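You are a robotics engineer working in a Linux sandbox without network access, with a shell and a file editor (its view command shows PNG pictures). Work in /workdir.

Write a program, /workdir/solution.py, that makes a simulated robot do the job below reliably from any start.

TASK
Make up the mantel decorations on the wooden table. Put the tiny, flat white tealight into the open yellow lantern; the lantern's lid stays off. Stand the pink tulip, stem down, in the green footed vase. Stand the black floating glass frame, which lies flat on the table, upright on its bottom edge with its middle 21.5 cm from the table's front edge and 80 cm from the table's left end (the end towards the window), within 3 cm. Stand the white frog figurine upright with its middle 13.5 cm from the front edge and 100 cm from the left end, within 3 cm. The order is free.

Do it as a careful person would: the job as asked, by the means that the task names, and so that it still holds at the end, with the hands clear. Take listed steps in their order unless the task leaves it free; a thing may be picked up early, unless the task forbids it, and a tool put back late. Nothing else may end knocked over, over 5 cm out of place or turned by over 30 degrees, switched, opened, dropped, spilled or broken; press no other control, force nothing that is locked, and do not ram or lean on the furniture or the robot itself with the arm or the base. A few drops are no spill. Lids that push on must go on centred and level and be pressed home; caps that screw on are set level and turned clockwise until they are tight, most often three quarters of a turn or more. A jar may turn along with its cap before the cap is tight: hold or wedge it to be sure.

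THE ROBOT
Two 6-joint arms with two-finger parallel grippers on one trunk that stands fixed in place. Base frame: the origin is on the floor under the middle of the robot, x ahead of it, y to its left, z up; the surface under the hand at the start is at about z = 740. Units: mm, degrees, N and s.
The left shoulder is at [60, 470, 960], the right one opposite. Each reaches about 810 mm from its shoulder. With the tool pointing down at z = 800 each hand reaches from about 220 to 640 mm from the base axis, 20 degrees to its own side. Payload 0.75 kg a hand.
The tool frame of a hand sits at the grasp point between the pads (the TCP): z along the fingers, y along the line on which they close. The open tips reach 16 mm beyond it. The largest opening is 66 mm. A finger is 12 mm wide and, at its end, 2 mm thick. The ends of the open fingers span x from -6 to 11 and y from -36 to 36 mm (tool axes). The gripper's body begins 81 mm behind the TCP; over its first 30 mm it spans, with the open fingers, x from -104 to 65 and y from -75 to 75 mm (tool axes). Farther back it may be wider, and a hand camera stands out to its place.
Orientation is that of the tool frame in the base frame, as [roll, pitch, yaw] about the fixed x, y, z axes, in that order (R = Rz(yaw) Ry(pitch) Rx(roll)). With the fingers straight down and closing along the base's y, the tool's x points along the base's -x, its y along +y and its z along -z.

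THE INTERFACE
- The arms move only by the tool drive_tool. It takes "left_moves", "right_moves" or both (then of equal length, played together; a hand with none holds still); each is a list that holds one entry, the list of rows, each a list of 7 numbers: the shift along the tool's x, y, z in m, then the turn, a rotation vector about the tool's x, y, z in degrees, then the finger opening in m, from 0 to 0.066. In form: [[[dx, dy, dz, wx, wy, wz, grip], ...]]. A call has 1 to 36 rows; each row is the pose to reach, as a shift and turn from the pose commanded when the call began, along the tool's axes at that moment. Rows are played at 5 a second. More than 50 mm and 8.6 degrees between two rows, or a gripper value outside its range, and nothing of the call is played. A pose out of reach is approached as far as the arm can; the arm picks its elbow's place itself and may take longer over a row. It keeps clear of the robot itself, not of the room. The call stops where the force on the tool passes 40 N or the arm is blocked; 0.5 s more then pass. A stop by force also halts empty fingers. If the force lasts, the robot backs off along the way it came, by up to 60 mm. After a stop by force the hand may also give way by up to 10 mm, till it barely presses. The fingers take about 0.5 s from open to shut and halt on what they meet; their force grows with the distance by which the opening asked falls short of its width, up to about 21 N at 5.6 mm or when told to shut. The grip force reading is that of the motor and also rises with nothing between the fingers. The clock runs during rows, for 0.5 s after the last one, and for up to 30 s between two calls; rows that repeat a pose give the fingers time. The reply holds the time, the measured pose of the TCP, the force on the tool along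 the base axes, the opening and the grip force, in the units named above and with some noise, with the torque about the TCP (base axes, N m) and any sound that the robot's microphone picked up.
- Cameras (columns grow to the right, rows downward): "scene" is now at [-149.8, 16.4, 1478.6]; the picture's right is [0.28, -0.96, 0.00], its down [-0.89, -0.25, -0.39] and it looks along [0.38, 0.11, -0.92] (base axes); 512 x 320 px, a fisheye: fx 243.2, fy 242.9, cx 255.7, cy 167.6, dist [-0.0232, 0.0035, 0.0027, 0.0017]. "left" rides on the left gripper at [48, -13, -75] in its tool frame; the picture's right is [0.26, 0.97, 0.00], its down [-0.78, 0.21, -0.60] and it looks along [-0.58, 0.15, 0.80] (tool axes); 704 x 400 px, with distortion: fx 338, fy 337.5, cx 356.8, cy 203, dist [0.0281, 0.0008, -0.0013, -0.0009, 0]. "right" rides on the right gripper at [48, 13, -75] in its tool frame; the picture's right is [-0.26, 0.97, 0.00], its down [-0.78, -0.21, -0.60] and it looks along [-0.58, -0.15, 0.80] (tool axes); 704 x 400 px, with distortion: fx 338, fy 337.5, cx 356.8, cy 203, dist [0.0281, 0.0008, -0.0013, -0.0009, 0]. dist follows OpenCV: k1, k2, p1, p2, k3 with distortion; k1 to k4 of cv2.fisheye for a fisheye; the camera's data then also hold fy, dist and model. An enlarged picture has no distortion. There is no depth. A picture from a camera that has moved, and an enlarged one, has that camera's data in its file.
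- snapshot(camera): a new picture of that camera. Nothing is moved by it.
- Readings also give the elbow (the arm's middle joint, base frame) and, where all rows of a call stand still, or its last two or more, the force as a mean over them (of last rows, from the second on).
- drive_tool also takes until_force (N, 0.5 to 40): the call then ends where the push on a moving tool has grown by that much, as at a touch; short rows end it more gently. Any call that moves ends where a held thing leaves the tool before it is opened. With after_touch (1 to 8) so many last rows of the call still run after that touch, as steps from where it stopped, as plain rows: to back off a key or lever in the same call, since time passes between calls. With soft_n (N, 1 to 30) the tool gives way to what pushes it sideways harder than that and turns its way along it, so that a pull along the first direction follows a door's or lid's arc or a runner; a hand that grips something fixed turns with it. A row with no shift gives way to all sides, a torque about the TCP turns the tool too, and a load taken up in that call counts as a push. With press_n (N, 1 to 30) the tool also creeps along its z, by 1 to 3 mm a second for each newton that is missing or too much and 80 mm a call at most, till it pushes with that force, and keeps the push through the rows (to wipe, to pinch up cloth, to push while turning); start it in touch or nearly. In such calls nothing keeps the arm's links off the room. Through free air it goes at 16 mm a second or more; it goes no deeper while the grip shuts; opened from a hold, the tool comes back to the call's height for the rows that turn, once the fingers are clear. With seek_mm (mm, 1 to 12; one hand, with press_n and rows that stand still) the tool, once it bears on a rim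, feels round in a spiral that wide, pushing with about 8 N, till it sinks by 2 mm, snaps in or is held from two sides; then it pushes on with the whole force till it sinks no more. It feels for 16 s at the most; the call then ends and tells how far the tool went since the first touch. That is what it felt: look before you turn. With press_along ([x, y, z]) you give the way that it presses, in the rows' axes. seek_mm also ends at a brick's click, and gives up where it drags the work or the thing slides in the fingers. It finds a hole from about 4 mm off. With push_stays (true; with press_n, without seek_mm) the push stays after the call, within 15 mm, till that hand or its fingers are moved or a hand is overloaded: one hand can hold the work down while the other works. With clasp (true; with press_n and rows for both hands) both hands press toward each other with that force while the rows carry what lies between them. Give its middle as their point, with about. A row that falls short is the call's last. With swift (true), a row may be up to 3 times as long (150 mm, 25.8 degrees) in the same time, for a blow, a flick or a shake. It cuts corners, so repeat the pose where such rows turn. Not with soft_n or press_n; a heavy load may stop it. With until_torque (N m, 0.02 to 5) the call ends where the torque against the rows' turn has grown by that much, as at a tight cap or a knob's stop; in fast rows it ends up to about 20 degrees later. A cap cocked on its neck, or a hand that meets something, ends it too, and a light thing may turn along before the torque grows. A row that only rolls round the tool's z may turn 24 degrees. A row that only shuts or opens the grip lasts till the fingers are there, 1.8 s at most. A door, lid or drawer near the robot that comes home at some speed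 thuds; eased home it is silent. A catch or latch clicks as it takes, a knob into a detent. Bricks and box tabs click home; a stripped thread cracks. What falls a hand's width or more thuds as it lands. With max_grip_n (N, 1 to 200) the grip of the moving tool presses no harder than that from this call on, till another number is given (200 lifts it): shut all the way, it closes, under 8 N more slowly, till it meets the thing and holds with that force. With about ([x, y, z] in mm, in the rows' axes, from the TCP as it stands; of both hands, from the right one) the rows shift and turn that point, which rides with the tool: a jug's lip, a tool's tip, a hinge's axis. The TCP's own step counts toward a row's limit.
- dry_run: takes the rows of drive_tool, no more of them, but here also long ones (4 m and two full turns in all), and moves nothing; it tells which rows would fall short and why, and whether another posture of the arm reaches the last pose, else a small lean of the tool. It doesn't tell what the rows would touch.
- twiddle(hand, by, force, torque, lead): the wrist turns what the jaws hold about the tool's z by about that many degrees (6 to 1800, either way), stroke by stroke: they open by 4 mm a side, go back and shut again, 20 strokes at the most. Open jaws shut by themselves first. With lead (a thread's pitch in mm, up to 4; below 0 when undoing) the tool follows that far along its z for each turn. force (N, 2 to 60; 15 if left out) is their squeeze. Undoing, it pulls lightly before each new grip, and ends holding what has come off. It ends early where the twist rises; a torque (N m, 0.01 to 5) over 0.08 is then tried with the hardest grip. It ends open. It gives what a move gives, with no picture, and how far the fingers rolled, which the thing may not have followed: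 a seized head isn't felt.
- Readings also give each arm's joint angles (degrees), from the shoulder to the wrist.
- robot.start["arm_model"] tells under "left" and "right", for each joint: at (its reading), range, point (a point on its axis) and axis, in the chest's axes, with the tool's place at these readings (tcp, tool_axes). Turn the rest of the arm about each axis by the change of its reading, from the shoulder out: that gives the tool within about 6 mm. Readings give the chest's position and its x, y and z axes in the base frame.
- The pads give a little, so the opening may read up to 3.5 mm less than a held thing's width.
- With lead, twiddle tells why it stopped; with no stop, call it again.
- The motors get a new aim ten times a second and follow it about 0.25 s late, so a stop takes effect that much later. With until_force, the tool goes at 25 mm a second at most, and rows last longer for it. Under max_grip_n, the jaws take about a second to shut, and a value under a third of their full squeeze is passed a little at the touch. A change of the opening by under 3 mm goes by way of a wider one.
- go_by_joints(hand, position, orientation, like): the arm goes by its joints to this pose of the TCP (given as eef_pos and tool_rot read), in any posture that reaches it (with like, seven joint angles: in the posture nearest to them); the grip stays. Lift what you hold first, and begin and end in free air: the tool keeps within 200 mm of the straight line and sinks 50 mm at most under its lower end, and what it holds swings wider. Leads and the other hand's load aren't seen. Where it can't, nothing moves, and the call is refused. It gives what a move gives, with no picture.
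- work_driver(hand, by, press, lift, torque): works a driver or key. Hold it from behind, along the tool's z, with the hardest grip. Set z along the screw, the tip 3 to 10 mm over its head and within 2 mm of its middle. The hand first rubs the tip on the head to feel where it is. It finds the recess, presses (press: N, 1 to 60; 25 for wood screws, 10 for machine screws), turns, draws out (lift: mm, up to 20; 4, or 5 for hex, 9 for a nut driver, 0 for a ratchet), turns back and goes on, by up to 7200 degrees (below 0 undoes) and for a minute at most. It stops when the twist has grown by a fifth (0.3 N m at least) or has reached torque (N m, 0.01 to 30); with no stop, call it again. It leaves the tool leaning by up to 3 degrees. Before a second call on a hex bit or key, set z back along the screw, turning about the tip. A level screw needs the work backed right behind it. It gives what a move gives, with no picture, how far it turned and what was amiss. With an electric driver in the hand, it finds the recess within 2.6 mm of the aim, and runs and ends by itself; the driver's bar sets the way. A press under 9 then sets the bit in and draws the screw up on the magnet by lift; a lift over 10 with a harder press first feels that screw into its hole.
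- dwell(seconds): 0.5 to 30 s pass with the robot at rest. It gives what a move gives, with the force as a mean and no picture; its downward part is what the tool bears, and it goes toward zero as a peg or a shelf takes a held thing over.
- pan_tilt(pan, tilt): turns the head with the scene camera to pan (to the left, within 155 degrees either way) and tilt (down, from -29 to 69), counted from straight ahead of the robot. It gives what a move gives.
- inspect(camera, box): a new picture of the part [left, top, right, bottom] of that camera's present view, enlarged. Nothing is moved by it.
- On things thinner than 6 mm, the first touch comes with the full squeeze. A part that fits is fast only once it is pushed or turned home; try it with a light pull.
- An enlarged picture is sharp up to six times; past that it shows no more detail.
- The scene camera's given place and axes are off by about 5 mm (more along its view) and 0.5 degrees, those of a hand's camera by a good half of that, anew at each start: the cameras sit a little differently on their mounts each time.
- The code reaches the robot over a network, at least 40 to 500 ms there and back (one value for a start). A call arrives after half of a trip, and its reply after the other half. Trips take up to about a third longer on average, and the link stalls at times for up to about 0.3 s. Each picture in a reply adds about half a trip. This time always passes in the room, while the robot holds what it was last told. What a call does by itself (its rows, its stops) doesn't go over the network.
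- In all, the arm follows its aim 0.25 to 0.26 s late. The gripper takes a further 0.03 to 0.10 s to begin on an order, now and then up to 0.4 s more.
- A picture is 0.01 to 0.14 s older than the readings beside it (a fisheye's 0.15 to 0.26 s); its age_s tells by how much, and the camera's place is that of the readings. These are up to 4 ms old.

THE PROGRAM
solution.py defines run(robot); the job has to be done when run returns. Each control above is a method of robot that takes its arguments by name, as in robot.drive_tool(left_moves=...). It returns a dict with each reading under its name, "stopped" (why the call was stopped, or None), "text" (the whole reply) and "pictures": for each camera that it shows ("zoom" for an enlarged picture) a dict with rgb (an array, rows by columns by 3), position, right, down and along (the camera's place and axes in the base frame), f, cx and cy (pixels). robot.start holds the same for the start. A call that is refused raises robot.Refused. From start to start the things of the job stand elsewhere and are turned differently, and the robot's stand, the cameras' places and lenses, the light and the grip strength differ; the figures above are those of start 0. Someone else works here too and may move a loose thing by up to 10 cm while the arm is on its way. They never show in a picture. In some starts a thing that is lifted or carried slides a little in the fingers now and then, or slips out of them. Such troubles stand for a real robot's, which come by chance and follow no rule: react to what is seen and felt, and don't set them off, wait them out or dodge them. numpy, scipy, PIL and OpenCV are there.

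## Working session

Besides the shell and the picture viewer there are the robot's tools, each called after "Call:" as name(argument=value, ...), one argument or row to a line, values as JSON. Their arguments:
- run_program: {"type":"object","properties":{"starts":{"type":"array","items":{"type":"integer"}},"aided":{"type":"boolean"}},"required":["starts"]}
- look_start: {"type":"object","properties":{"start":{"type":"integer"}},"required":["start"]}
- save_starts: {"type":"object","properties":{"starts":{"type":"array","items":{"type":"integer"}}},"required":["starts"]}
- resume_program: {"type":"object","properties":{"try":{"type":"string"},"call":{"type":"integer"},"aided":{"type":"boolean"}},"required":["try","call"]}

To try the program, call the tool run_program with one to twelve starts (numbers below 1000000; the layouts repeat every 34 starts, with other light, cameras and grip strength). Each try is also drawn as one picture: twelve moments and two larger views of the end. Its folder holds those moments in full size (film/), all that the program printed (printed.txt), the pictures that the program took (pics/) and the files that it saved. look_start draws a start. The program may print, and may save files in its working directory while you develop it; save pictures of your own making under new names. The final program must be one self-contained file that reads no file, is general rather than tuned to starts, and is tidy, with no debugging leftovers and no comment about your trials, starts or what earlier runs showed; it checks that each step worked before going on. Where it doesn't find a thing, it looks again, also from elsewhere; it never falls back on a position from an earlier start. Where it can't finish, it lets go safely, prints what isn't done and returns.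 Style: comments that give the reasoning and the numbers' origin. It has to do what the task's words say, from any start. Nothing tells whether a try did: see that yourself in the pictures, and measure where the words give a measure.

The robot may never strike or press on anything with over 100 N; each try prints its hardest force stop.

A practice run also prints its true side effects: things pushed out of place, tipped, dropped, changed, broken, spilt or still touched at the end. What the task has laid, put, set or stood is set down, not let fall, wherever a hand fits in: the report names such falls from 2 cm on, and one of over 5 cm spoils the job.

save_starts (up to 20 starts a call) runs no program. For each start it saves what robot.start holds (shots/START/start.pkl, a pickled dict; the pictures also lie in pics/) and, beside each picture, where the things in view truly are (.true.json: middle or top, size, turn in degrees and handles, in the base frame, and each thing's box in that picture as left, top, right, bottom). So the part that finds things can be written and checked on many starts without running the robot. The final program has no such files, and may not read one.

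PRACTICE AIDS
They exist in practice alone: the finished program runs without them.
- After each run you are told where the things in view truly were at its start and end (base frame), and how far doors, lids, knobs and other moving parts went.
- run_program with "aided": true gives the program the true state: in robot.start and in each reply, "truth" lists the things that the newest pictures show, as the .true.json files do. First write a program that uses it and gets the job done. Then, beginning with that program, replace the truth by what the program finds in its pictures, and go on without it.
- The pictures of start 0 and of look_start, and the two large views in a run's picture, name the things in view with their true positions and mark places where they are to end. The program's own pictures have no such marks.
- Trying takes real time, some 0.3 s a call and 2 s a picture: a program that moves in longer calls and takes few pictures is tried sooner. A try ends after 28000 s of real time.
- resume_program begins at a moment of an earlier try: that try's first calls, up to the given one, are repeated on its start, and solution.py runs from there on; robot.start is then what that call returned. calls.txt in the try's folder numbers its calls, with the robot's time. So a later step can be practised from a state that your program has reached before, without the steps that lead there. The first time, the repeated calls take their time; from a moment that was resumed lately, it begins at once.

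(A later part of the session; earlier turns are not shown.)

```bash
cd /workdir && cp solution_043.py solution.py; cut -c1-190 runs/057_start243/log.txt | head -120; ls runs/057_start243 | head -30
```

```text
  480 #3  table [205.6 794.4] -0.00 true [205. 800.]
  480 #13     upd frog seen err [199.6 197.2] moved 0 yaw -147
  480 #14  frog_done  -> False (6s)
  514 #20        upd lantern seen err [-0.3  1.4] moved 4 yaw 0
  514 #20        upd frog seen err [-15.4   8.5] moved 286 yaw -134
  514 #23        upd lantern seen err [0.3 1.1] moved 1 yaw 0
  514 #23        upd frog seen err [-15.7   7.9] moved 1 yaw -133
  514 #23    come_in frog gap 18 tilt 15 n12 q[32, 47, 64, 2, 54, 82] miss [ -3.8   1.2 191.5] F [-20.4  13.5  -7.4] -> False (13s)
  514 #24       upd frog seen err [-15.4   8.4] moved 1 yaw -134
  514 #24   take TROUBLE the frog has tipped over
  514 #24  put_frog TROUBLE the frog has tipped over
  524 #35      upd frog seen err [-16.5   7.8] moved 1 yaw -135
  524 #35  recover  -> None (20s)
  524 #36      upd frog seen err [-15.3   8.3] moved 1 yaw -134
  524 #36  frog_done  -> False (4s)
  524 #37       upd frog seen err [-15.3   8.3] moved 0 yaw -134
  541 #42        upd frog seen err [206.4 214.6] moved 271 yaw 171
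  541 #45        upd frog seen err [206.5 215. ] moved 2 yaw 171
  541 #45    come_in frog gap 18 tilt 30 n14 q[60, 31, 100, -40, 35, -102] miss [-38.3  -5.5 199. ] F [ -4.2 -11.2  -3.3] -> False (14s)
  541 #46       upd frog seen err [206.  214.6] moved 1 yaw 170
  541 #46   take TROUBLE the frog has tipped over
  541 #46  put_frog TROUBLE the frog has tipped over
  554 #57      upd frog seen err [205.5 215.3] moved 1 yaw 171
  554 #57  recover  -> None (21s)
  554 #58      upd frog seen err [205.6 215.7] moved 1 yaw 171
  554 #58  frog_done  -> False (3s)
  554 #59       upd frog seen err [205.7 215.8] moved 1 yaw 172
  567 #64        upd lantern seen err [-0.   0.9] moved 4 yaw 0
  567 #64        upd frog seen err [192.4 210.6] moved 98 yaw -155
  567 #67        upd lantern seen err [-0.3  0.9] moved 0 yaw 0
  567 #67        upd frog seen err [193.6 211.2] moved 1 yaw -155
  567 #67    come_in frog gap 18 tilt 15 n15 q[26, 58, 52, 15, 64, -67] miss [-25.4  -0.2 241.4] F [-21.1   9.9  -7.9] -> False (18s)
  567 #68       upd frog seen err [192.9 209.8] moved 1 yaw -154
  567 #68   take TROUBLE the frog has tipped over
  567 #68  put_frog TROUBLE the frog has tipped over
  581 #79      upd frog seen err [192.8 209.9] moved 1 yaw -154
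  581 #79  recover  -> None (19s)
  581 #80      upd frog seen err [192.1 210. ] moved 1 yaw -152
  581 #80  frog_done  -> False (3s)
  581 #81       upd frog seen err [192.1 210. ] moved 0 yaw -152
  609 #86        upd lantern seen err [-0.3  1.1] moved 4 yaw 0
  609 #86        upd frog seen err [192.7 209.7] moved 1 yaw -153
  612 #87        follow miss left [-0.4  0.4 -0.5  0.4  0.2 -0.2] F [-22.   15.1  -6.4] q [ 34.  38.  52. -13.  75.  64.]
  614 #88        follow miss left [ 0.2 -0.1  0.1  0.  -0.2  0. ] F [ 24.6 -17.7   4.6] q [ 35.  37.  53. -14.  75.  64.]
  615 #92        upd lantern seen err [0.3 1.3] moved 1 yaw 0
  615 #92        upd frog seen err [193.7 209.5] moved 2 yaw -156
  618 #93        follow miss left [-0.   0.3 -0.2  0.3  0.4 -0.1] F [-23.5  16.2  -3.6] q [ 35.  44.  52. -13.  76.  63.]
  620 #94        follow miss left [-0.  -0.1 -0.2  0.1 -0.   0.1] F [ 24.6 -17.3   0.3] q [ 35.  44.  52. -13.  76.  64.]
  622 #99        upd lantern seen err [0.5 1.1] moved 0 yaw 0
  622 #99        upd frog seen err [195.1 208.6] moved 2 yaw -158
  627 #104        upd lantern seen err [0.4 1.1] moved 0 yaw 0
  627 #104        upd frog seen err [212.2 211.7] moved 93 yaw 161
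  627 #107        upd lantern seen err [0.4 1.1] moved 0 yaw 0
  627 #107        upd frog seen err [212.3 211.5] moved 1 yaw 163
  627 #107    come_in frog gap 18 tilt 15 n12 q[34, 50, 59, -15, 64, 66] miss [-0.1 -6.1 48.1] F [-10.7   6.9   1.1] -> False (43s)
  627 #108       upd frog seen err [209.5 214. ] moved 4 yaw 165
  627 #108   take TROUBLE the frog has tipped over
  627 #108  put_frog TROUBLE the frog has tipped over
  640 #120      upd lantern seen err [-3.  -1.4] moved 4 yaw 0
  640 #120      upd frog seen err [207.4 214. ] moved 3 yaw 165
  640 #120  recover  -> None (24s)
  640 #121      upd frog seen err [207.9 214.9] moved 3 yaw 165
  640 #121  frog_done  -> False (4s)
  640 #122  frame_done  -> True (3s)
  640 #122  real 317
calls.txt
film
film.png
log.txt
look_0003.pkl
look_0013.pkl
look_0014.pkl
look_0015.pkl
look_0018.pkl
look_0020.pkl
look_0021.pkl
look_0023.pkl
look_0024.pkl
look_0035.pkl
look_0036.pkl
look_0037.pkl
look_0040.pkl
look_0042.pkl
look_0043.pkl
look_0045.pkl
look_0046.pkl
look_0057.pkl
look_0058.pkl
look_0059.pkl
look_0062.pkl
look_0064.pkl
look_0065.pkl
look_0067.pkl
look_0068.pkl
look_0079.pkl
```

```bash
cd /workdir && ls && md5sum solution*.py && wc -l src/*.py && cat mk.sh && ls runs | tail -20
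```

```text
__pycache__
dev
mk.sh
mont.py
pics
runs
shots
solution.py
solution_043.py
solution_055.py
src
src_v1
src_v2
src_v3
src_v4
src_v5
start0
tab.py
98f03fa0bd152812a2fe3723bdddc01a  solution.py
98f03fa0bd152812a2fe3723bdddc01a  solution_043.py
8180b011b15e449fd2694ac3bb9347f0  solution_055.py
   630 src/a_core.py
   197 src/b_shapes.py
   441 src/c_seeing.py
   173 src/d_room.py
   381 src/e_plans.py
   463 src/f_job.py
  2285 total
cd /workdir; if [ "$1" = dev ]; then cat src/*.py dev/wrap.py > solution.py; else cat src/*.py > solution.py; fi; python -m py_compile solution.py && python -m pyflakes solution.py 2>/dev/null; wc -l solution.py
049_start228
050_start228
051_start233
052_start228
053_start227
054_start235
055_start238
055_start239
055_start240
055_start241
055_start242
055_start243
055_start244
055_start245
055_start246
055_start247
055_start248
055_start249
056_start243
057_start243
```

```bash
cd /workdir && cat src/f_job.py
```

```text
# --------------------------------------------------------------------- job

# The tealight comes before the tall tulip, and the frame lies on the frog's place.
STEPS = ("the tealight into the lantern", "the tulip into the vase", "the frame upright at its place",
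         "the frog at its place")


def get_ready(robot):
    """Park the arms, then calibrate them and the cameras on the table's grain."""
    arms = {side: Arm(robot, side) for side in MIRROR}
    for arm in arms.values():
        arm.anchor()
        arm.follow(joint_line(arm.q, PARK))
    eyes = Eyes(robot, arms)
    eyes.survey()
    for side, arm in arms.items():
        matched = 0
        for tcp, lean, spin in SIGHTS[side]:
            arm.follow(joint_line(arm.q, inverse(side, np.array(tcp, float), turn(lean) @ rot_z(spin) @ DOWN, arm.q)))
            matched += eyes.sight(arm, eyes.hand(arm))
        arm.follow(joint_line(arm.q, PARK))
        if matched < 3:   # fewer do not tell six zero errors from the camera's mounting
            raise Trouble(f"the {side} hand camera could not be calibrated")
    if eyes.calibrate() > 3:
        raise Trouble("the cameras do not agree about the table")
    return eyes


class Hold:
    """A thing in a hand."""

    def __init__(self, scene, arm, thing, opening):
        self.scene, self.arm, self.thing, self.opening = scene, arm, thing, opening
        self.width, self.source = arm.width, thing.pose
        self.grasp = thing.pose.inverse() @ arm.pose
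        thing.resting, arm.trail = False, [arm.q]

    def mover(self, spared=()):
        return Mover(self.scene, self.arm.side, self.width + 6, spared, self.thing, self.grasp)

    @property
    def lost(self):
        return self.arm.width < self.width / 2 - 1

    def follow(self):
        """Check that the thing is still there, and bring its pose up to date."""
        if self.lost:
            raise Trouble(f"the {self.thing.name} has slipped out of the fingers")
        self.thing.pose = self.arm.pose @ self.grasp.inverse()


class Job:
    """The four steps, each with its check, and the moves they are made of."""

    def __init__(self, eyes):
        self.arms, self.scene = eyes.arms, Scene(eyes)
        self.hold = None
        self.worked = False   # whether a hand was at work in this round
        self.finished = set()

    # Moving

    def leave(self, arm, mover):
        """Get out into open air."""
        path = mover.to_the_top(mover.best_out(arm.q).path if mover.gaps(arm.q)[1] < 30 else [arm.q])
        if len(path) > 1:
            arm.follow(path, 80)

    def go(self, arm, mover, goal):
        """Through open air to some joint angles."""
        self.leave(arm, mover)
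        arm.follow(mover.route(arm.q, goal), 120 if self.hold else 150)
        if np.abs(arm.q - goal).max() > 10:   # rows are tool poses: the wrist may have gone the other way round
            arm.anchor(goal)
        if np.abs(arm.q - goal).max() > 10:
            raise Trouble(f"the {arm.side} arm did not take the planned posture")

    def park(self, but=None):
        for arm in self.arms.values():
            if arm is not but and np.abs(arm.q - PARK).max() > 6:
                self.go(arm, Mover(self.scene, arm.side, arm.width), PARK)

    def come_in(self, arm, mover, way, target, halt, look):
        """Go along a way to its pose, with a look every 5 cm up to `halt` steps before its end.

        The way moves along with the target. Returns False where a new plan is needed: the target
        was moved, something else has come too near, or look() tells that the load has shifted.
        """
        planned, known, here = target.pose, set(self.scene.known()), len(way.path) - 1
        aim = np.zeros(3) if target.shape is TULIP else planned.local(way.pose.position)   # the tulip may roll
        for stop in reversed([0, *range(halt, here, 3)]):
            if look() or not known <= set(self.scene.known()):
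                return False
            change = (Pose(target.pose.apply(aim), turn_on_table(target.shape, planned, target.pose))
                      @ Pose(-planned.apply(aim)))
            poses = [change @ Pose(*forward(arm.side, q)) for q in way.path[here::-1]]
            ahead = mover.trace(arm.q, poses)
            if ahead is None or ahead[1] < min(way.gap, 8) - 3 or norm(poses[0].position - arm.tcp) > 12:
                return False
            last = max(stop, 1)   # the last step may end in a touch, and is not learnt from
            arm.follow(mover.trace(arm.q, poses[:max(here - last, 0) + 1])[0], 70)
            arm.move(poses[max(here - last, 0)], 40, within=1.2)
            here = stop
        arm.move(poses[-1], 30, learn=False)
        return True

    # Finding

    def find(self, *things):
        """Make sure of some things' places: by a close look, a look over the table, then from above."""
        scene = self.scene
        for thing in things:
            if thing.pose is not None:
                scene.look_at([thing])
        if all(thing.pose is not None and thing.seen for thing in things):
            return
        self.park()
        scene.look_everywhere()
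        for thing in things:
            spots = [scene.on_table(150, from_left) for from_left in range(250, 1500, 200)]
            if thing.pose is not None:
                spots = [thing.pose.position] + sorted(spots, key=lambda spot: norm(spot - thing.pose.position))
            for spot in spots:
                look = None if thing.seen else self.look_down(spot)
                for other in scene.things if look else ():
                    if other is thing or other.pose is None:
                        scene.update(other, [look])
            if not thing.seen:
                raise Trouble(f"the {thing.name} is not to be seen")

    def post(self, side, eye, point):
        """Put a hand camera at `eye`, facing a point; return its arm, or None if it cannot get there."""
        arm, way = self.arms[side], viewpoint(self.scene, side, eye, point)
        if way is None:
            return None
        self.go(arm, Mover(self.scene, side, WIDE), way.path[-1])
        arm.set_grip(WIDE)
        return arm

    def look_down(self, point):
        """A hand camera's look from 15 cm above the lantern's height; None if no hand gets there."""
        for side in sides_by_nearness(point):
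            self.park(but=self.arms[side])
            arm = self.post(side, at_height(point, TABLE_Z + LANTERN.height + 150), point)
            if arm is not None:
                return self.scene.by_hand(arm)
        return None

    def watch_vase(self):
        """Post the far hand high on its own side, where it looks across the head's line of sight."""
        side = sides_by_nearness(self.scene.vase.pose.position)[1]
        watcher = self.post(side, shoulder(side) + [420, 150 * MIRROR[side], 200],
                            self.scene.vase.pose.position + UP * 300)
        if watcher is None:
            raise Trouble("no hand can watch the vase")
        return watcher

    # Taking and letting go

    def take(self, thing, planner, widths, *others):
        """Take a thing up, with a grip of a width within `widths`; `others` are needed for its plan."""
        scene = self.scene
        stance = thing.pose and thing.pose.axes[2]
        for _ in range(5):
            self.find(thing, *others)
            if stance is not None and thing is not scene.tulip and angle_between(stance, thing.pose.axes[2]) > 45:
                raise Trouble(f"the {thing.name} has tipped over")
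            pick = planner(scene)
            arm, mover = self.arms[pick.side], Mover(scene, pick.side, pick.opening, [thing])
            self.park(but=arm)
            self.go(arm, Mover(scene, pick.side, max(arm.width, pick.opening)), pick.way.path[-1])
            arm.set_grip(pick.opening)
            if self.come_in(arm, mover, pick.way, thing, 3, lambda: scene.look_round(arm.tcp, arm)):
                break
        else:
            raise Trouble(f"the {thing.name} could not be approached")
        if not widths[0] <= arm.set_grip(0) <= widths[1]:
            width = arm.width
            self.open_fingers(arm, pick.opening)
            raise Trouble(f"the fingers closed to {width:.0f} mm: that is not the {thing.name}")
        self.hold = Hold(scene, arm, thing, pick.opening)
        return self.hold

    def open_fingers(self, arm, opening):
        """Ease the grip first, so that the thing settles between the fingers, then open."""
        if arm.grip == 0:
            arm.set_grip(arm.width + 5)
            arm.rest()
        for _ in range(3):
            if arm.set_grip(max(opening, arm.grip)) > opening - 4:
                return
        raise Trouble(f"the {arm.side} fingers do not open")

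    def release(self, opening, back, resting=True):
        """Let the held thing go and draw the fingers back along themselves."""
        hold, self.hold = self.hold, None
        hold.thing.pose, hold.thing.resting = hold.arm.pose @ hold.grasp.inverse(), resting
        if resting:
            hold.thing.pose = nearest_rest(hold.thing)
        pose = hold.arm.pose
        if not hold.lost:   # opening would knock over what has slipped out
            hold.arm.relax()
            self.open_fingers(hold.arm, opening)
        hold.arm.move(backed_off(pose, back), 40, learn=False)

    def look_below(self):
        """Check on the held thing and look round it. Only the tealight leaves the hand camera a free view."""
        hold = self.hold
        hold.follow()
        self.scene.look_round(hold.arm.tcp, hold.arm if hold.thing.shape is TEALIGHT else None)

    def bring(self, vessel, planner, halt, look, spared=()):
        """Bring the held thing into a vessel, with new plans while the looks call for them."""
        hold = self.hold
        for _ in range(5):
            if vessel.pose is None:
                self.scene.look_everywhere()
            way = vessel.pose and planner(self.scene, hold.arm.side, hold.grasp)
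            if way is None:
                break
            self.go(hold.arm, hold.mover(), way.path[-1])
            if self.come_in(hold.arm, hold.mover(spared), way, vessel, halt, look):
                hold.follow()
                return way
        raise Trouble(f"the {hold.thing.name} could not be brought to the {vessel.name}")

    def hover(self, spots):
        """Take the held thing through open air to a step above the best of some spots; return that spot."""
        hold, arm = self.hold, self.hold.arm
        for _ in range(5):
            way = laying(self.scene, hold.thing, arm.side, hold.grasp, hold.opening, spots)
            if way is None:
                break
            spot = Thing("spot", hold.thing.shape, way.pose @ hold.grasp.inverse())
            self.go(arm, hold.mover(), way.path[-1])
            if self.come_in(arm, hold.mover(), way._replace(path=way.path[1:]), spot, 3, self.look_below):
                hold.follow()
                return spot.pose
        raise Trouble(f"there is no room to set the {hold.thing.name} down")

    def carry(self, planner):
        """Take the held thing low over the table to just above its goal; return that goal."""
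        hold, arm = self.hold, self.hold.arm
        carry = planner(self.scene, arm.side, hold.grasp, arm.q, hold.source)
        if carry is None:
            raise Trouble(f"the way for the {hold.thing.name} is blocked")
        arm.follow(carry.path, 60)
        return carry.goal

    def set_down(self, goal, opening, press=3):
        """Aim `press` mm too low, so that the thing touches before it is let go."""
        hold = self.hold
        hold.follow()
        hold.arm.lower((goal @ hold.grasp).shifted(-press * UP))
        self.release(opening, 50)

    def put_back(self):
        """Return the held thing the way it came; if that is barred in mid-air, set it on a free spot nearby."""
        hold, arm, thing = self.hold, self.hold.arm, self.hold.thing
        try:
            arm.follow(arm.trail[::-1], 80, learn=False)
            arm.balks.append(arm.q)   # this grasp led nowhere
        except Trouble:
            thing.pose = arm.pose @ hold.grasp.inverse()
            if not hold.lost and thing.points()[:, 2].min() > TABLE_Z + 15:
                rest = nearest_rest(thing) if thing.shape is FRAME else hold.source   # a raised frame has to stand
                spots = [(pose, 0.02 * norm(pose.position - thing.pose.position))
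                         for pose in anywhere(self.scene, thing, rest)]
                arm.lower(self.hover(spots) @ hold.grasp)

    def recover(self):
        """After trouble: put down what is still held, get the hands clear and look again."""
        hold = self.hold
        if hold is not None:
            hold.arm.rest()
            if not hold.lost:
                self.put_back()
            self.release(hold.opening, STEP)
        self.park()
        self.scene.look_everywhere()

    # The steps

    def put_tealight(self):
        """Where the hand has no room over it, the tealight is first fetched out from the side."""
        scene = self.scene
        self.find(scene.tealight, scene.lantern)
        if cramped(scene, tealight_pick):
            with suppress(NoRoom):
                hold = self.take(scene.tealight, tealight_side_pick, (32, 42), scene.lantern)
                self.set_down(self.hover(tealight_berths(scene, hold.source)), hold.opening, press=0)
                self.park()
        hold = self.take(scene.tealight, tealight_pick, (32, 42), scene.lantern)
        way = self.bring(scene.lantern, tealight_drop, 3, self.look_below)
        self.hold, scene.tealight.pose = None, scene.lantern.pose
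        self.open_fingers(hold.arm, hold.width + 5)
        hold.arm.follow(way.path[1:], 70)

    def tealight_done(self):
        scene = self.scene
        if scene.tealight.resting and scene.tealight.pose is not None:
            return False
        self.find(scene.lantern)
        look = self.look_down(scene.lantern.pose.position)
        done = look is not None and scene.tealight_in_lantern(look)
        scene.tealight.resting, scene.tealight.pose = not done, scene.lantern.pose if done else None
        return done

    def look_at_tulip(self, watcher):
        """Measure the held tulip and what is under it; return whether it hangs otherwise than was planned."""
        scene, hold = self.scene, self.hold
        self.look_below()
        seen = scene.held_tulip(watcher)
        if seen is None:
            raise Trouble("the tulip is not seen in the fingers")
        # The neck leaves 22 mm round the stem, and half of that may be used up.
        shifted = norm(seen.apply(STEM_END) - scene.tulip.pose.apply(STEM_END)) > 11
        if shifted:
            scene.tulip.pose, hold.grasp = seen, seen.inverse() @ hold.arm.pose
        return shifted

    def put_tulip(self):
        """Where the hand has no room at the bloom, the tulip is first laid aside by its stem."""
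        scene = self.scene
        self.find(scene.tulip, scene.vase)
        if cramped(scene, tulip_pick):
            with suppress(NoRoom):
                hold = self.take(scene.tulip, stem_pick, (0, 8), scene.vase)
                # The tips stay off the table as they open.
                self.set_down(self.hover(tulip_berths(scene, hold.source)), hold.opening, press=-4)
                self.park()
        arm = self.take(scene.tulip, tulip_pick, (10, 36), scene.vase).arm
        over_rim = int((VASE.height - VASE_FLOOR) / STEP) + 2
        watcher = self.watch_vase()
        self.bring(scene.vase, tulip_insertion, over_rim, lambda: self.look_at_tulip(watcher), [scene.vase])
        way_off = off_the_bloom(arm.pose)
        self.release(WIDE, STEP, resting=False)
        for pose in way_off:
            arm.move(pose, 50, learn=False)
        mover = Mover(scene, arm.side, WIDE)
        mover.shunned = [Thing("leaning tulip", SWAY, scene.vase.pose)]
        self.go(arm, mover, PARK)

    def tulip_done(self):
        scene = self.scene
        if scene.tulip.resting and scene.tulip.pose is not None:
            return False
        self.park(but=self.arms[sides_by_nearness(scene.vase.pose.position)[1]])
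        self.find(scene.vase)
        done = scene.tulip_in_vase(self.watch_vase())
        scene.tulip.resting, scene.tulip.pose = not done, scene.tulip.pose if done else None
        return done

    def stands_at(self, thing, place, upright):
        """Within 18 mm: that leaves 12 of the task's 30 for the errors of the table's edges and the fit."""
        self.park()
        self.find(thing)
        return thing.pose.axes[2, upright] > 0.9 and norm((thing.pose.position - self.scene.on_table(*place))[:2]) < 18

    def put_frame(self):
        """A frame whose top rail is out of reach, or too close to something, is first pulled clear."""
        if cramped(self.scene, frame_pick):
            with suppress(NoRoom):
                hold = self.take(self.scene.frame, frame_pull_pick, (12, 23))
                self.set_down(self.carry(frame_pull), hold.opening, press=0)
                self.park()
        self.take(self.scene.frame, frame_pick, (12, 23))
        self.set_down(self.carry(frame_carry), WIDE)

    def frame_done(self):
        return self.stands_at(self.scene.frame, FRAME_PLACE, 1)

    def look_at_frog(self):
        """Measure the held frog if it can be seen; return by how many degrees it has tilted in the fingers."""
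        hold, frog = self.hold, self.scene.frog
        hold.follow()
        before = frog.pose
        frog.pose = self.scene.held_frog(hold.arm) or before
        hold.grasp = frog.pose.inverse() @ hold.arm.pose
        return angle_between(frog.pose.axes[2], before.axes[2])

    def stand_frog(self, goal):
        """Set the frog down so that it does not rock over backwards as it settles from its forward lean.

        A finger behind its head lets it down gently. Fingers beside the head do not, so they loosen
        to 1 N and slide down the head: that presses it flat, and their friction takes up the swing.
        """
        hold, arm = self.hold, self.hold.arm
        height = np.clip(hold.thing.pose.position[2] - goal.position[2], 0, 10)   # one that has slid is not lifted
        arm.move(goal.shifted(height * UP) @ hold.grasp, 40)
        hold.follow()
        arm.lower(goal.shifted(-4 * UP) @ hold.grasp)
        if abs(hold.grasp.axes[0, 1]) < 0.45:
            arm.set_grip(0, squeeze=1)
            arm.move(arm.pose.shifted(-9 * UP), 12, learn=False)
        self.release(WIDE, 50)

    def put_frog(self):
        """A frog that has tipped over is stood up on the way, after a pull to where there is room for that."""
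        scene, frog = self.scene, self.scene.frog
        if not stands(frog.pose) and cramped(scene, frog_raising_pick):
            with suppress(NoRoom):
                hold = self.take(frog, frog_leg_pick, (9, 30))
                # It swings about the leg, so that its body is on the table before the hand is down.
                self.set_down(self.carry(low_carry(frog_berths(scene, hold.source))), hold.opening, press=-9)
                self.park()
        if stands(frog.pose):
            self.take(frog, frog_pick, (28, 50))
            goal = self.carry(low_carry(frog_spots(scene)[::2]))
        else:
            arm = self.take(frog, frog_raising_pick, (28, 50)).arm
            arm.move(backed_off(arm.pose, STEP), 40)
            self.look_at_frog()   # it rolls as the fingers close
            goal = self.hover(frog_spots(scene))
        if self.look_at_frog() > 12:   # more is not made good so close to the table
            goal = self.hover(frog_spots(scene))
            self.look_at_frog()
        self.stand_frog(goal.turned(turn_on_table(FROG, goal, frog.pose)))   # it may face as it hangs

    def frog_done(self):
        return self.stands_at(self.scene.frog, FROG_PLACE, 2)

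    def work(self):
        """Go over the steps until one round finds them all done."""
        steps = [(self.tealight_done, self.put_tealight), (self.tulip_done, self.put_tulip),
                 (self.frame_done, self.put_frame), (self.frog_done, self.put_frog)]
        self.scene.look_everywhere()
        for tries in (4, 3, 2, 0):
            self.worked = False
            for name, step in zip(STEPS, steps):
                self.see_to(name, *step, tries)
            if not self.worked:
                break
        self.park()

    def see_to(self, name, done, do, tries):
        """Do a step until its check passes, that many times at the most."""
        self.finished.discard(name)
        for attempt in range(tries + 1):
            try:
                if done():
                    self.finished.add(name)
                    return
                if attempt < tries:
                    self.worked = True
                    do()
            except Trouble as trouble:
                print(f"Putting {name}: {trouble}.")
                self.worked = True
                self.recover()


def run(robot):
    job = None
    try:
        job = Job(get_ready(robot))
        job.work()
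    except (Trouble, robot.Refused) as trouble:
        print(f"Stopping: {trouble}.")
    left = [name for name in STEPS if job is None or name not in job.finished]
    print("Not done: putting " + "; ".join(left) + "." if left else "All four decorations are in place.")
```

```bash
cd /workdir && cat src/c_seeing.py
```

```text
# ------------------------------------------------------------------ seeing

def silhouette(view, parts, margin=0):
    """The window of a picture that some convex parts (in pixels) cover, and their mask in it."""
    every = np.concatenate(parts)
    size = np.array(view.rgb.shape[1::-1])
    low = np.clip(np.floor(every.min(0)) - margin, 0, size - 1).astype(int)
    high = np.clip(np.ceil(every.max(0)) + margin + 1, low + 1, size).astype(int)
    mask = np.zeros((high - low)[::-1], np.uint8)
    for part in parts:   # in sixteenths of a pixel
        cv2.fillConvexPoly(mask, cv2.convexHull(np.round((part - low) * 16).astype(np.int32)), 1, cv2.LINE_8, 4)
    return (slice(low[1], high[1]), slice(low[0], high[0])), mask


def cover(view, parts, grow):
    """Mask of the whole picture for convex parts in the base frame, grown by some pixels."""
    covered = np.zeros(view.rgb.shape[:2], np.uint8)
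    ahead = [part[view.depth(part) > 5] for part in parts]
    pixels = [view.pixels(part) for part in ahead if len(part) > 2]
    if pixels:
        window, mask = silhouette(view, pixels)
        covered[window] = mask
    return cv2.dilate(covered, np.ones((2 * grow + 1,) * 2, np.uint8)) > 0


def log_colour(rgb):
    """Red over green, green over blue, and brightness, as logarithms: shade changes only the last."""
    r, g, b = cv2.split(np.log(cv2.GaussianBlur(rgb.astype(np.float32), (0, 0), 0.7) + 4))
    return np.dstack([r - g, g - b, (r + g + b) / 3])


def colour_votes(colour, tone):
    """From -1 (surely not that colour) to 1, for log colours less the wood's.

    Against the wood, yellow is (+0.1, +1.0), green (-0.45, +0.5), pink (+0.65, -0.4) and
    white (-0.18, -0.24) under any light. Each limit lies about half way.
    """
    red, blue, light = cv2.split(tone)
    margins = {"yellow": [(blue - 0.45) / 0.2, (red + 0.27) / 0.08],
               "green": [(-0.25 - red) / 0.1, (blue + 0.05) / 0.1],
               "pink": [(red - 0.3) / 0.15, (-0.12 - blue) / 0.1],
               "white": [(-0.12 - blue) / 0.06, (-0.04 - red) / 0.05, (red + 0.3) / 0.05, (blue + 0.45) / 0.08,
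                         (light + 0.8) / 0.2],
               "black": [(-0.65 - light) / 0.25]}[colour]
    return np.clip(np.minimum.reduce(margins), -1, 1)


class Look:
    """A view with its colours told against the table's wood, and the robot's place in it."""

    def __init__(self, view, wood, robot_parts):
        """`wood` is the camera's last log colour of the table, in case this view shows too little."""
        self.view = view
        self.robot = cover(view, robot_parts, 4)
        self.blank = view.rgb.max(2) == 0
        colours = log_colour(view.rgb)
        red, blue, _ = cv2.split(colours)
        wooden = (abs(red - 0.2) < 0.14) & (abs(blue - 0.25) < 0.13) & cover(view, [TABLE_TOP], 0) & ~self.robot
        self.wood = np.median(colours[wooden], axis=0) if wood is None or wooden.mean() > 0.15 else wood
        self.tone = colours - self.wood

    def votes(self, shape, others):
        """A map of votes for each of a shape's colours, with 0 where nothing can be told.

        Other things may hide the shape, and they account for their own colours and for white
        (their gloss). The robot accounts for black and white.
        """
        screens = [(self.robot, ["black"])]
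        screens += [(cover(self.view, thing.parts(), 2), thing.shape.colours) for thing in others]
        maps = {}
        for colour in shape.colours:
            votes = maps[colour] = colour_votes(colour, self.tone)
            votes[self.blank] = 0
            for screen, colours in screens:
                votes[screen] = 0 if colour in [*colours, "white"] else np.maximum(votes[screen], 0)
        return maps


class Match(NamedTuple):
    """How a pose fits the pictures."""

    pose: Pose
    score: float    # votes within the outline, in square mm
    seen: float     # share of the thing that is in sight, in the best view
    purity: float   # share of that which has the right colour
    spill: float    # share of a band round the outline that has the colour too

    @property
    def good(self):
        return self.seen > 0.25 and self.purity > 0.72 and self.spill < 0.3


def stands(pose):
    return pose.axes[2, 2] > 0.9


class Fitter:
    """Fits a shape's outline to the colours in some looks."""

    CELL = 4.0   # of the coarse search, in mm: under the thickness of the tulip's stem

    def __init__(self, shape, looks, others):
        self.shape = shape
        self.sources = [(look.view, look.votes(shape, others)) for look in looks]
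        self.cuts = np.cumsum([len(points) for _, points in shape.parts])[:-1]

    def _outlines(self, pose, near, band=0.0):
        """For each view and colour: the votes round the outline, its mask, and mm per pixel at `near`."""
        points = pose.apply(self.shape.points)
        for view, maps in self.sources:
            if view.depth(points).min() < 15:   # beside or behind the lens
                continue
            pixel = max(view.depth(near)[0], 15) / view.focal[0]
            parts = np.split(view.pixels(points), self.cuts)
            for colour, votes in maps.items():
                own = [part for part, (tint, _) in zip(parts, self.shape.parts) if tint == colour]
                window, mask = silhouette(view, own, int(band / pixel))
                yield votes[window], mask, pixel

    def score(self, pose, near):
        """Poses that are compared need one scale, or the one farthest from a camera would win."""
        return sum(cv2.mean(votes, mask)[0] * cv2.countNonZero(mask) * pixel ** 2
                   for votes, mask, pixel in self._outlines(pose, near))

    def best_of(self, poses):
        return max(poses, key=lambda pose: self.score(pose, poses[0].apply(self.shape.middle)))

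    def judge(self, pose):
        agree, clash, spilt, around = np.full(4, 1e-6)
        for votes, mask, pixel in self._outlines(pose, pose.apply(self.shape.middle), band=10):
            gap = cv2.distanceTransform(1 - mask, cv2.DIST_L2, 3) * pixel
            inside, band = votes[mask > 0] * pixel ** 2, votes[(gap > 3) & (gap < 10)] * pixel ** 2
            agree += inside[inside > 0].sum()
            clash -= inside[inside < 0].sum()
            spilt += band[band > 0].sum()
            around += np.abs(band).sum()
        seen = 0.0
        for view, maps in self.sources:
            points = pose.apply([point for _, point in self.shape.probes])
            pixels = np.round(view.pixels(points)).astype(int)
            seen = max(seen, np.mean([shown and maps[colour][v, u] != 0 for (colour, _), (u, v), shown
                                      in zip(self.shape.probes, pixels, view.shows(points))]))
        return Match(pose, agree - clash, seen, agree / (agree + clash), spilt / around)

    def polish(self, pose, moves, about=None, steps=(6, 1.5)):
        """The best pose nearby. Each row of `moves` is a shift and turn worth about 1 mm."""
        def at(x):
            change = x @ moves
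            return pose.turned(turn(change[3:]), about).shifted(change[:3])

        x, near = np.zeros(len(moves)), pose.apply(self.shape.middle)
        for step in steps:   # the small pull towards the start keeps what is not seen from drifting
            x = minimize(lambda x: 0.5 * norm(x) - self.score(at(x), near), x, method="Nelder-Mead",
                         options={"initial_simplex": x + np.r_[[0 * x], step * np.eye(len(x))],
                                  "xatol": step / 8, "fatol": np.inf, "maxfev": 50 * len(x)}).x
        return self.judge(at(x))

    def settle(self, pose):
        """Polish a pose by sliding and turning it on the table."""
        moves = [*np.eye(6)[:2]]
        if not self.shape.is_round:
            moves.append(np.r_[0, 0, 0, UP * np.degrees(1 / self.shape.reach)])
        if self.shape is TULIP:   # it also rolls, and 3 degrees are 1 mm at its leaves
            moves.append(np.r_[0, 0, 0, 3 * pose.axes[:, 0]])
        if self.shape is FROG and not stands(pose):
            return self.polish(pose, np.eye(6)[[0, 1, 3, 4, 5]], pose.apply(FROG_BELLY))
        return self.polish(pose, np.array(moves))

    def sweep(self, low, high, count=3):
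        """Try every resting pose in a stretch of the table, coarsely; the best few, polished."""
        pad = int(self.shape.reach / self.CELL) + 2
        size = ((high - low) / self.CELL).astype(int)
        cells = (np.mgrid[-pad:size[0] + pad, -pad:size[1] + pad].reshape(2, -1).T) * self.CELL + low
        layers = {}

        def layer(colour, height):
            """Votes on a level plane; wide patches count little, and hidden ones a little against."""
            if (colour, height) not in layers:
                points = np.c_[cells, np.full(len(cells), TABLE_Z + height)]
                total = sum(sample(maps[colour], view.pixels(points).reshape(*(size + 2 * pad), 2))
                            * (view.depth(points) > 15).reshape(size + 2 * pad) for view, maps in self.sources)
                wide = cv2.GaussianBlur(np.maximum(total, 0), (0, 0), self.shape.girth / self.CELL)
                layers[colour, height] = total - wide - 0.3 * (total == 0)
            return layers[colour, height]

        best, which, tried = np.full(size, -np.inf), np.zeros(size, int), []
        stride = np.degrees(2.5 * self.CELL / self.shape.reach)
        for rest in self.shape.rests:
            for yaw in [0] if self.shape.is_round else np.arange(0, 360, stride):
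                pose = Pose(UP * TABLE_Z, rot_z(yaw)) @ rest
                total = np.zeros(size, np.float32)
                for (colour, _), (x, y, z) in zip(self.shape.probes, pose.apply([p for _, p in self.shape.probes])):
                    i, j = round(x / self.CELL) + pad, round(y / self.CELL) + pad
                    total += layer(colour, 7 * round((z - TABLE_Z) / 7))[i:i + size[0], j:j + size[1]]
                which[total > best] = len(tried)
                best = np.maximum(best, total)
                tried.append(pose)
        matches = []
        for _ in range(count):
            i, j = np.unravel_index(best.argmax(), size)
            matches.append(self.settle(tried[which[i, j]].shifted(at_height(low + self.CELL * np.array([i, j]), 0))))
            best[max(i - 12, 0):i + 13, max(j - 12, 0):j + 13] = -np.inf
        return matches


def stem_maps(look, near):
    """Where a picture shows something thin and green near a point (0 to 1), and where that can be told.

    Before a green patch that is wider than the leaves, such as the bottle, it cannot.
    """
    pixel = look.view.depth(near)[0] / look.view.focal[0]
    green = patches = np.uint8(colour_votes("green", look.tone) > -0.5)   # so thin a stem blurs into the wall
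    for operation, size in ((cv2.MORPH_CLOSE, 12), (cv2.MORPH_OPEN, 30), (cv2.MORPH_DILATE, 10)):
        patches = cv2.morphologyEx(patches, operation,
                                   cv2.getStructuringElement(cv2.MORPH_ELLIPSE, (int(size / pixel) | 1,) * 2))
    thin = np.tanh(3 * cv2.GaussianBlur(np.float32(green > patches), (0, 0), 2.5 / pixel))
    return thin, np.maximum(thin, (patches == 0) & ~look.robot)


def find_edge(looks, start, length, width):
    """The first edge of the wood from a pose along its x: a pose at the middle of a width (y), or None.

    The tone's step over 4 mm is averaged along lines across what shows of the width, 21 cm at
    the least. So grain and single things stay under 0.09, while the table's edges pass 0.16.
    """
    points = start.apply(np.mgrid[:length, -width / 2:width / 2:3, :1].reshape(3, -1).T)
    total = 0
    for look in looks:
        vessels = np.maximum(colour_votes("yellow", look.tone), colour_votes("green", look.tone)) > 0
        hidden = cv2.dilate(np.float32(vessels | look.robot | look.blank), np.ones((5, 5)))
        pixels = np.where(look.view.shows(points)[:, None], look.view.pixels(points), -9).reshape(length, -1, 2)
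        tone, shown = sample(look.tone, pixels), sample(1 - hidden, pixels) > 0.99
        counts = (shown[:-4] & shown[4:] & np.all(np.abs(tone[:-4]) < [0.13, 0.16, 0.7], axis=2))[..., None]
        total += np.float32(np.dstack([np.clip((tone[:-4] - tone[4:]) * [2, 2, 1], -0.3, 0.3) * counts, counts]))
    slants, sizes = np.arange(-3, 3.01, 0.1), []   # the calibration may turn the map by a degree or so
    for slope in np.tan(np.radians(slants)):
        shear = np.array([[1, 0, 0], [3 * slope, 1, -slope * width / 2]])
        lines = cv2.warpAffine(total, shear, total.shape[1::-1]).sum(1)
        sizes.append(lengths(lines[:, :3]) / np.maximum(lines[:, 3], 70))
    steps = np.flatnonzero(np.max(sizes, axis=0) > 0.12)
    if len(steps) == 0:
        return None
    rows = steps[0] + np.arange(-2, 9)
    weights = np.take(sizes, rows, axis=1, mode="clip") ** 2
    best = weights.max(1).argmax()
    return start @ Pose(np.array([np.average(rows, weights=weights[best]) + 2, 0, 0]), rot_z(slants[best]))


def find_table(by_head, by_hands):
    """The pose of the table's front left corner (x inwards, y to the left).

    Both edges are sought outwards from the middle of the top. The hand cameras look down past
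    the front edge, which the robot's plate may hide from the head.
    """
    end = find_edge([by_head], Pose(np.array([430, 400, TABLE_Z]), rot_z(90)), 540, 220)
    front = find_edge(by_hands, Pose(np.array([430, 0, TABLE_Z]), rot_z(180)), 290, 1400)
    if end is None or front is None:
        raise Trouble("the table's edges were not seen")
    # The flat top ends 5 mm inside the outline of its rounded rim.
    return front @ Pose(np.array([-5, front.local(end.position)[1], 0]), rot_z(180))


def surroundings(points, margin):
    """Some points, each shifted by a margin both ways along each axis."""
    return np.concatenate([np.add(points, shift) for shift in margin * np.r_[np.eye(3), -np.eye(3)]])


class Thing:
    def __init__(self, name, shape, pose=None):
        self.name, self.shape = name, shape
        self.pose = pose      # None while its place is not known
        self.seen = False     # whether the last look at it bore the pose out
        self.resting = True   # on the table; if not, it is in a hand or in its vessel

    def parts(self):
        return [self.pose.apply(points) for _, points in self.shape.parts]

    def points(self):
        return self.pose.apply(self.shape.points)


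def turn_on_table(shape, old, new):
    """The turn about the vertical from one pose to another; a tulip's roll is left out."""
    return np.eye(3) if shape.is_round else rot_z(heading(new.axes @ shape.pointer) - heading(old.axes @ shape.pointer))


def nearest_rest(thing):
    """The pose of rest on the table that is nearest to the thing's pose."""
    rest = max(thing.shape.rests, key=lambda rest: rest.axes[2] @ thing.pose.axes[2])
    return Pose(at_height(thing.pose.position, TABLE_Z), turn_on_table(thing.shape, rest, thing.pose)) @ rest


class Scene:
    """Where the table and the things are, kept up to date by looking."""

    def __init__(self, eyes):
        self.eyes, self.arms = eyes, eyes.arms
        self.wood = {}
        # The big ones come first: once placed, they account for their pixels.
        self.things = [Thing("lantern", LANTERN), Thing("lid", LID), Thing("vase", VASE), Thing("frame", FRAME),
                       Thing("frog", FROG), Thing("tulip", TULIP), Thing("tealight", TEALIGHT)]
        self.lantern, _, self.vase, self.frame, self.frog, self.tulip, self.tealight = self.things
        by_hands = [self._look(arm.side, view, []) for arm, _, view, *_ in eyes.sightings]
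        self.table = find_table(self._look("scene", mosaic(eyes.tiles), [box(*PLATE.T)]), by_hands)

    def _look(self, camera, view, robot_parts):
        look = Look(view, self.wood.get(camera), robot_parts)
        self.wood[camera] = look.wood
        return look

    def by_head(self, view):
        parts = [part for arm in self.arms.values() for part in arm_parts(arm)]
        return self._look("scene", view, parts + [box(*PLATE.T)])

    def by_hand(self, arm, points=None):
        parts = [part for each in self.arms.values() for part in arm_parts(each, fingers_only=each is arm)]
        return self._look(arm.side, self.eyes.hand(arm, points), parts + [skin(box(*PLATE.T), 60)])

    def on_table(self, depth, from_left):
        return self.table.apply([depth, -from_left, 0])

    def kept_out(self, point):
        """Whether a point is off the table or among the other things; wall and clock are white too."""
        depth, from_left, _ = self.table.local(point) * [1, -1, 1]
        return min(depth, from_left - 20) < 0 or any(near + 10 < depth < far and left < from_left < right
                                                     for (near, far), (left, right), _ in KEEP_OUT)

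    def known(self):
        return [thing for thing in self.things if thing.pose is not None]

    def room(self, points, but):
        """How far each point is from all that stands on the table, but for one thing."""
        on_table = self.table.local(points) * [1, -1, 1]
        return np.min([thing.shape.distance(thing.pose.local(points)) for thing in self.known() if thing is not but]
                      + [to_box(on_table, *corners) for corners in KEEP_OUT_CORNERS], axis=0)

    def fitter(self, thing, looks, shape=None):
        return Fitter(shape or thing.shape, looks, [other for other in self.known() if other is not thing])

    def update(self, thing, looks):
        """Find a thing on the table in these looks, first where it was, then anywhere."""
        fitter, matches, gone = self.fitter(thing, looks), [], False
        thing.seen = False
        if thing.pose is not None:
            before = fitter.judge(thing.pose)
            if before.seen < 0.25:   # hidden: nothing speaks against its place
                return
            matches, gone = [fitter.settle(thing.pose)], before.seen > 0.4 and before.purity < 0.5
        if not any(match.good and match.purity > 0.82 for match in matches):
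            corners = np.array([self.on_table(-10, 1600), self.on_table(380, 0)])[:, :2]
            matches += fitter.sweep(corners.min(0), corners.max(0))
        matches = [match for match in matches if match.good and not self.kept_out(match.pose.position)]
        if matches:
            thing.pose, thing.seen = max(matches, key=lambda m: m.score * (1 - 2 * m.spill)).pose, True
        elif gone:
            thing.pose = None

    def look_at(self, things, arm=None):
        """Look closely at some things, by the head and perhaps a hand; return whether one has moved."""
        before = {thing: thing.pose for thing in things if thing.pose is not None}
        looks = [self.by_hand(arm)] if arm else []
        zooms = []
        for thing in before:
            if not any(zoom.shows(thing.points(), 20).all() for zoom in zooms):
                zooms.append(self.eyes.zoom(surroundings(thing.points(), 40), 60))
        looks += [self.by_head(zoom) for zoom in zooms]
        for thing in self.things:
            if thing in before or thing.pose is None:
                self.update(thing, looks)
        return any(thing.seen and norm(thing.pose.position - pose.position) > 8 for thing, pose in before.items())

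    def look_round(self, point, arm=None):
        """Look at what may get in the way of a hand at a point: 26 cm are hand, STRAY and half a lantern."""
        near = [thing for thing in self.known() if thing.resting and norm((point - thing.pose.position)[:2]) < 260]
        if near and self.look_at(near, arm):   # it may have been seen while still on the move
            self.look_at(near, arm)

    def look_everywhere(self):
        looks = [self.by_head(mosaic(self.eyes.scan()))]
        for thing in self.things:
            if thing.resting:
                self.update(thing, looks)

    def from_two_sides(self, points, watcher):
        """Looks by the head and by a hand that watches from the side: one alone shows no depth."""
        return [self.by_head(self.eyes.zoom(points)), self.by_hand(watcher, points)]

    def held_tulip(self, watcher):
        """The tulip's pose, by where its bare stem hangs from the fingers; None if not within 20 degrees."""
        before = self.tulip.pose
        # Half a degree is 2 mm at the stem's end, and a roll by 45 degrees 5 mm at its bend.
        roll, *swing = np.mgrid[-135:181:45, -20:20.1:0.5, -20:20.1:0.5].reshape(3, -1)
        axes = before.axes @ Rotation.from_euler("xyz", np.transpose([roll, *swing]), degrees=True).as_matrix()
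        stems = before.position + BARE_STEM @ axes.transpose(0, 2, 1)
        green, told = np.zeros((2, len(stems)))
        for look in self.from_two_sides(surroundings(self.tulip.points(), 60), watcher):
            pixels = look.view.pixels(stems.reshape(-1, 3)).reshape(8, -1, len(BARE_STEM), 2)
            for total, layer in zip((green, told), stem_maps(look, before.position)):
                total += np.concatenate([sample(layer, part) for part in pixels]).mean(1)
        best = np.argmax(green - 0.015 * np.hypot(*swing) - 0.0005 * abs(roll))   # in doubt it has not moved
        return Pose(before.position, axes[best]) if green[best] > max(0.5, 0.65 * told[best]) else None

    def held_frog(self, arm):
        """The frog's pose in the fingers; None if that is not seen.

        It can swing about its head, and slide down by some 25 mm before the fingertips lose it.
        """
        head = self.frog.pose.apply(FROG_HEAD)
        fitter = self.fitter(self.frog, [self.by_hand(arm), self.by_head(self.eyes.zoom(surroundings([head], 120)))])
        for view, maps in fitter.sources:   # only against the wood: the wall is white, and the frog's underside is not
            maps["white"] *= cover(view, [self.table.apply(CLEAR_TOP)], 0)
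        swung = [self.frog.pose.turned(turn(arm.pose.axes[:, 1] * angle), head) for angle in range(-105, 106, 15)]
        match = fitter.polish(fitter.best_of(swung), np.eye(6), head, (8, 4, 2, 1))
        return match.pose if match.good and norm(match.pose.apply(FROG_HEAD) - head + 8 * UP) < 20 else None

    def tulip_in_vase(self, watcher):
        """Whether the bloom is over the vase, a stem's length from its floor.

        The stem leans on the neck, by 20 degrees at the most, and its foot slides the other way.
        """
        floor = self.vase.pose.position + UP * VASE_FLOOR
        upright = Pose(floor - UP * STEM_END[0], rot_y(-90))
        fitter = self.fitter(self.tulip, self.from_two_sides(surroundings([upright.position], 90), watcher), BLOOM)
        leans = [upright.turned(turn((a, b, 0)), floor + UP * 60) for a in range(-24, 25, 4) for b in range(-24, 25, 4)]
        match = fitter.polish(fitter.best_of(leans), np.eye(6)[:3])
        stem = match.pose.position - floor
        if match.good and abs(norm(stem) + STEM_END[0]) < 25 and angle_between(stem, UP) < 25:
            self.tulip.pose = match.pose
        return self.tulip.pose is match.pose

    def tealight_in_lantern(self, look):
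        """Whether, seen from above, a disc of nearly the tealight's size hides the yellow floor."""
        grid = np.mgrid[-50:51, -50:51].reshape(2, -1).T
        points = self.lantern.pose.position + np.c_[grid, np.full(len(grid), 20)]
        pale = np.where(look.robot, np.float32(0), -colour_votes("yellow", look.tone))
        floor = sample(pale, look.view.pixels(points).reshape(101, 101, 2))
        disc = cv2.getStructuringElement(cv2.MORPH_ELLIPSE, (31, 31)).astype(np.float32)
        share = cv2.filter2D(floor, -1, disc / disc.sum()).ravel()
        return share[lengths(grid) < 35].max() > 0.8
```

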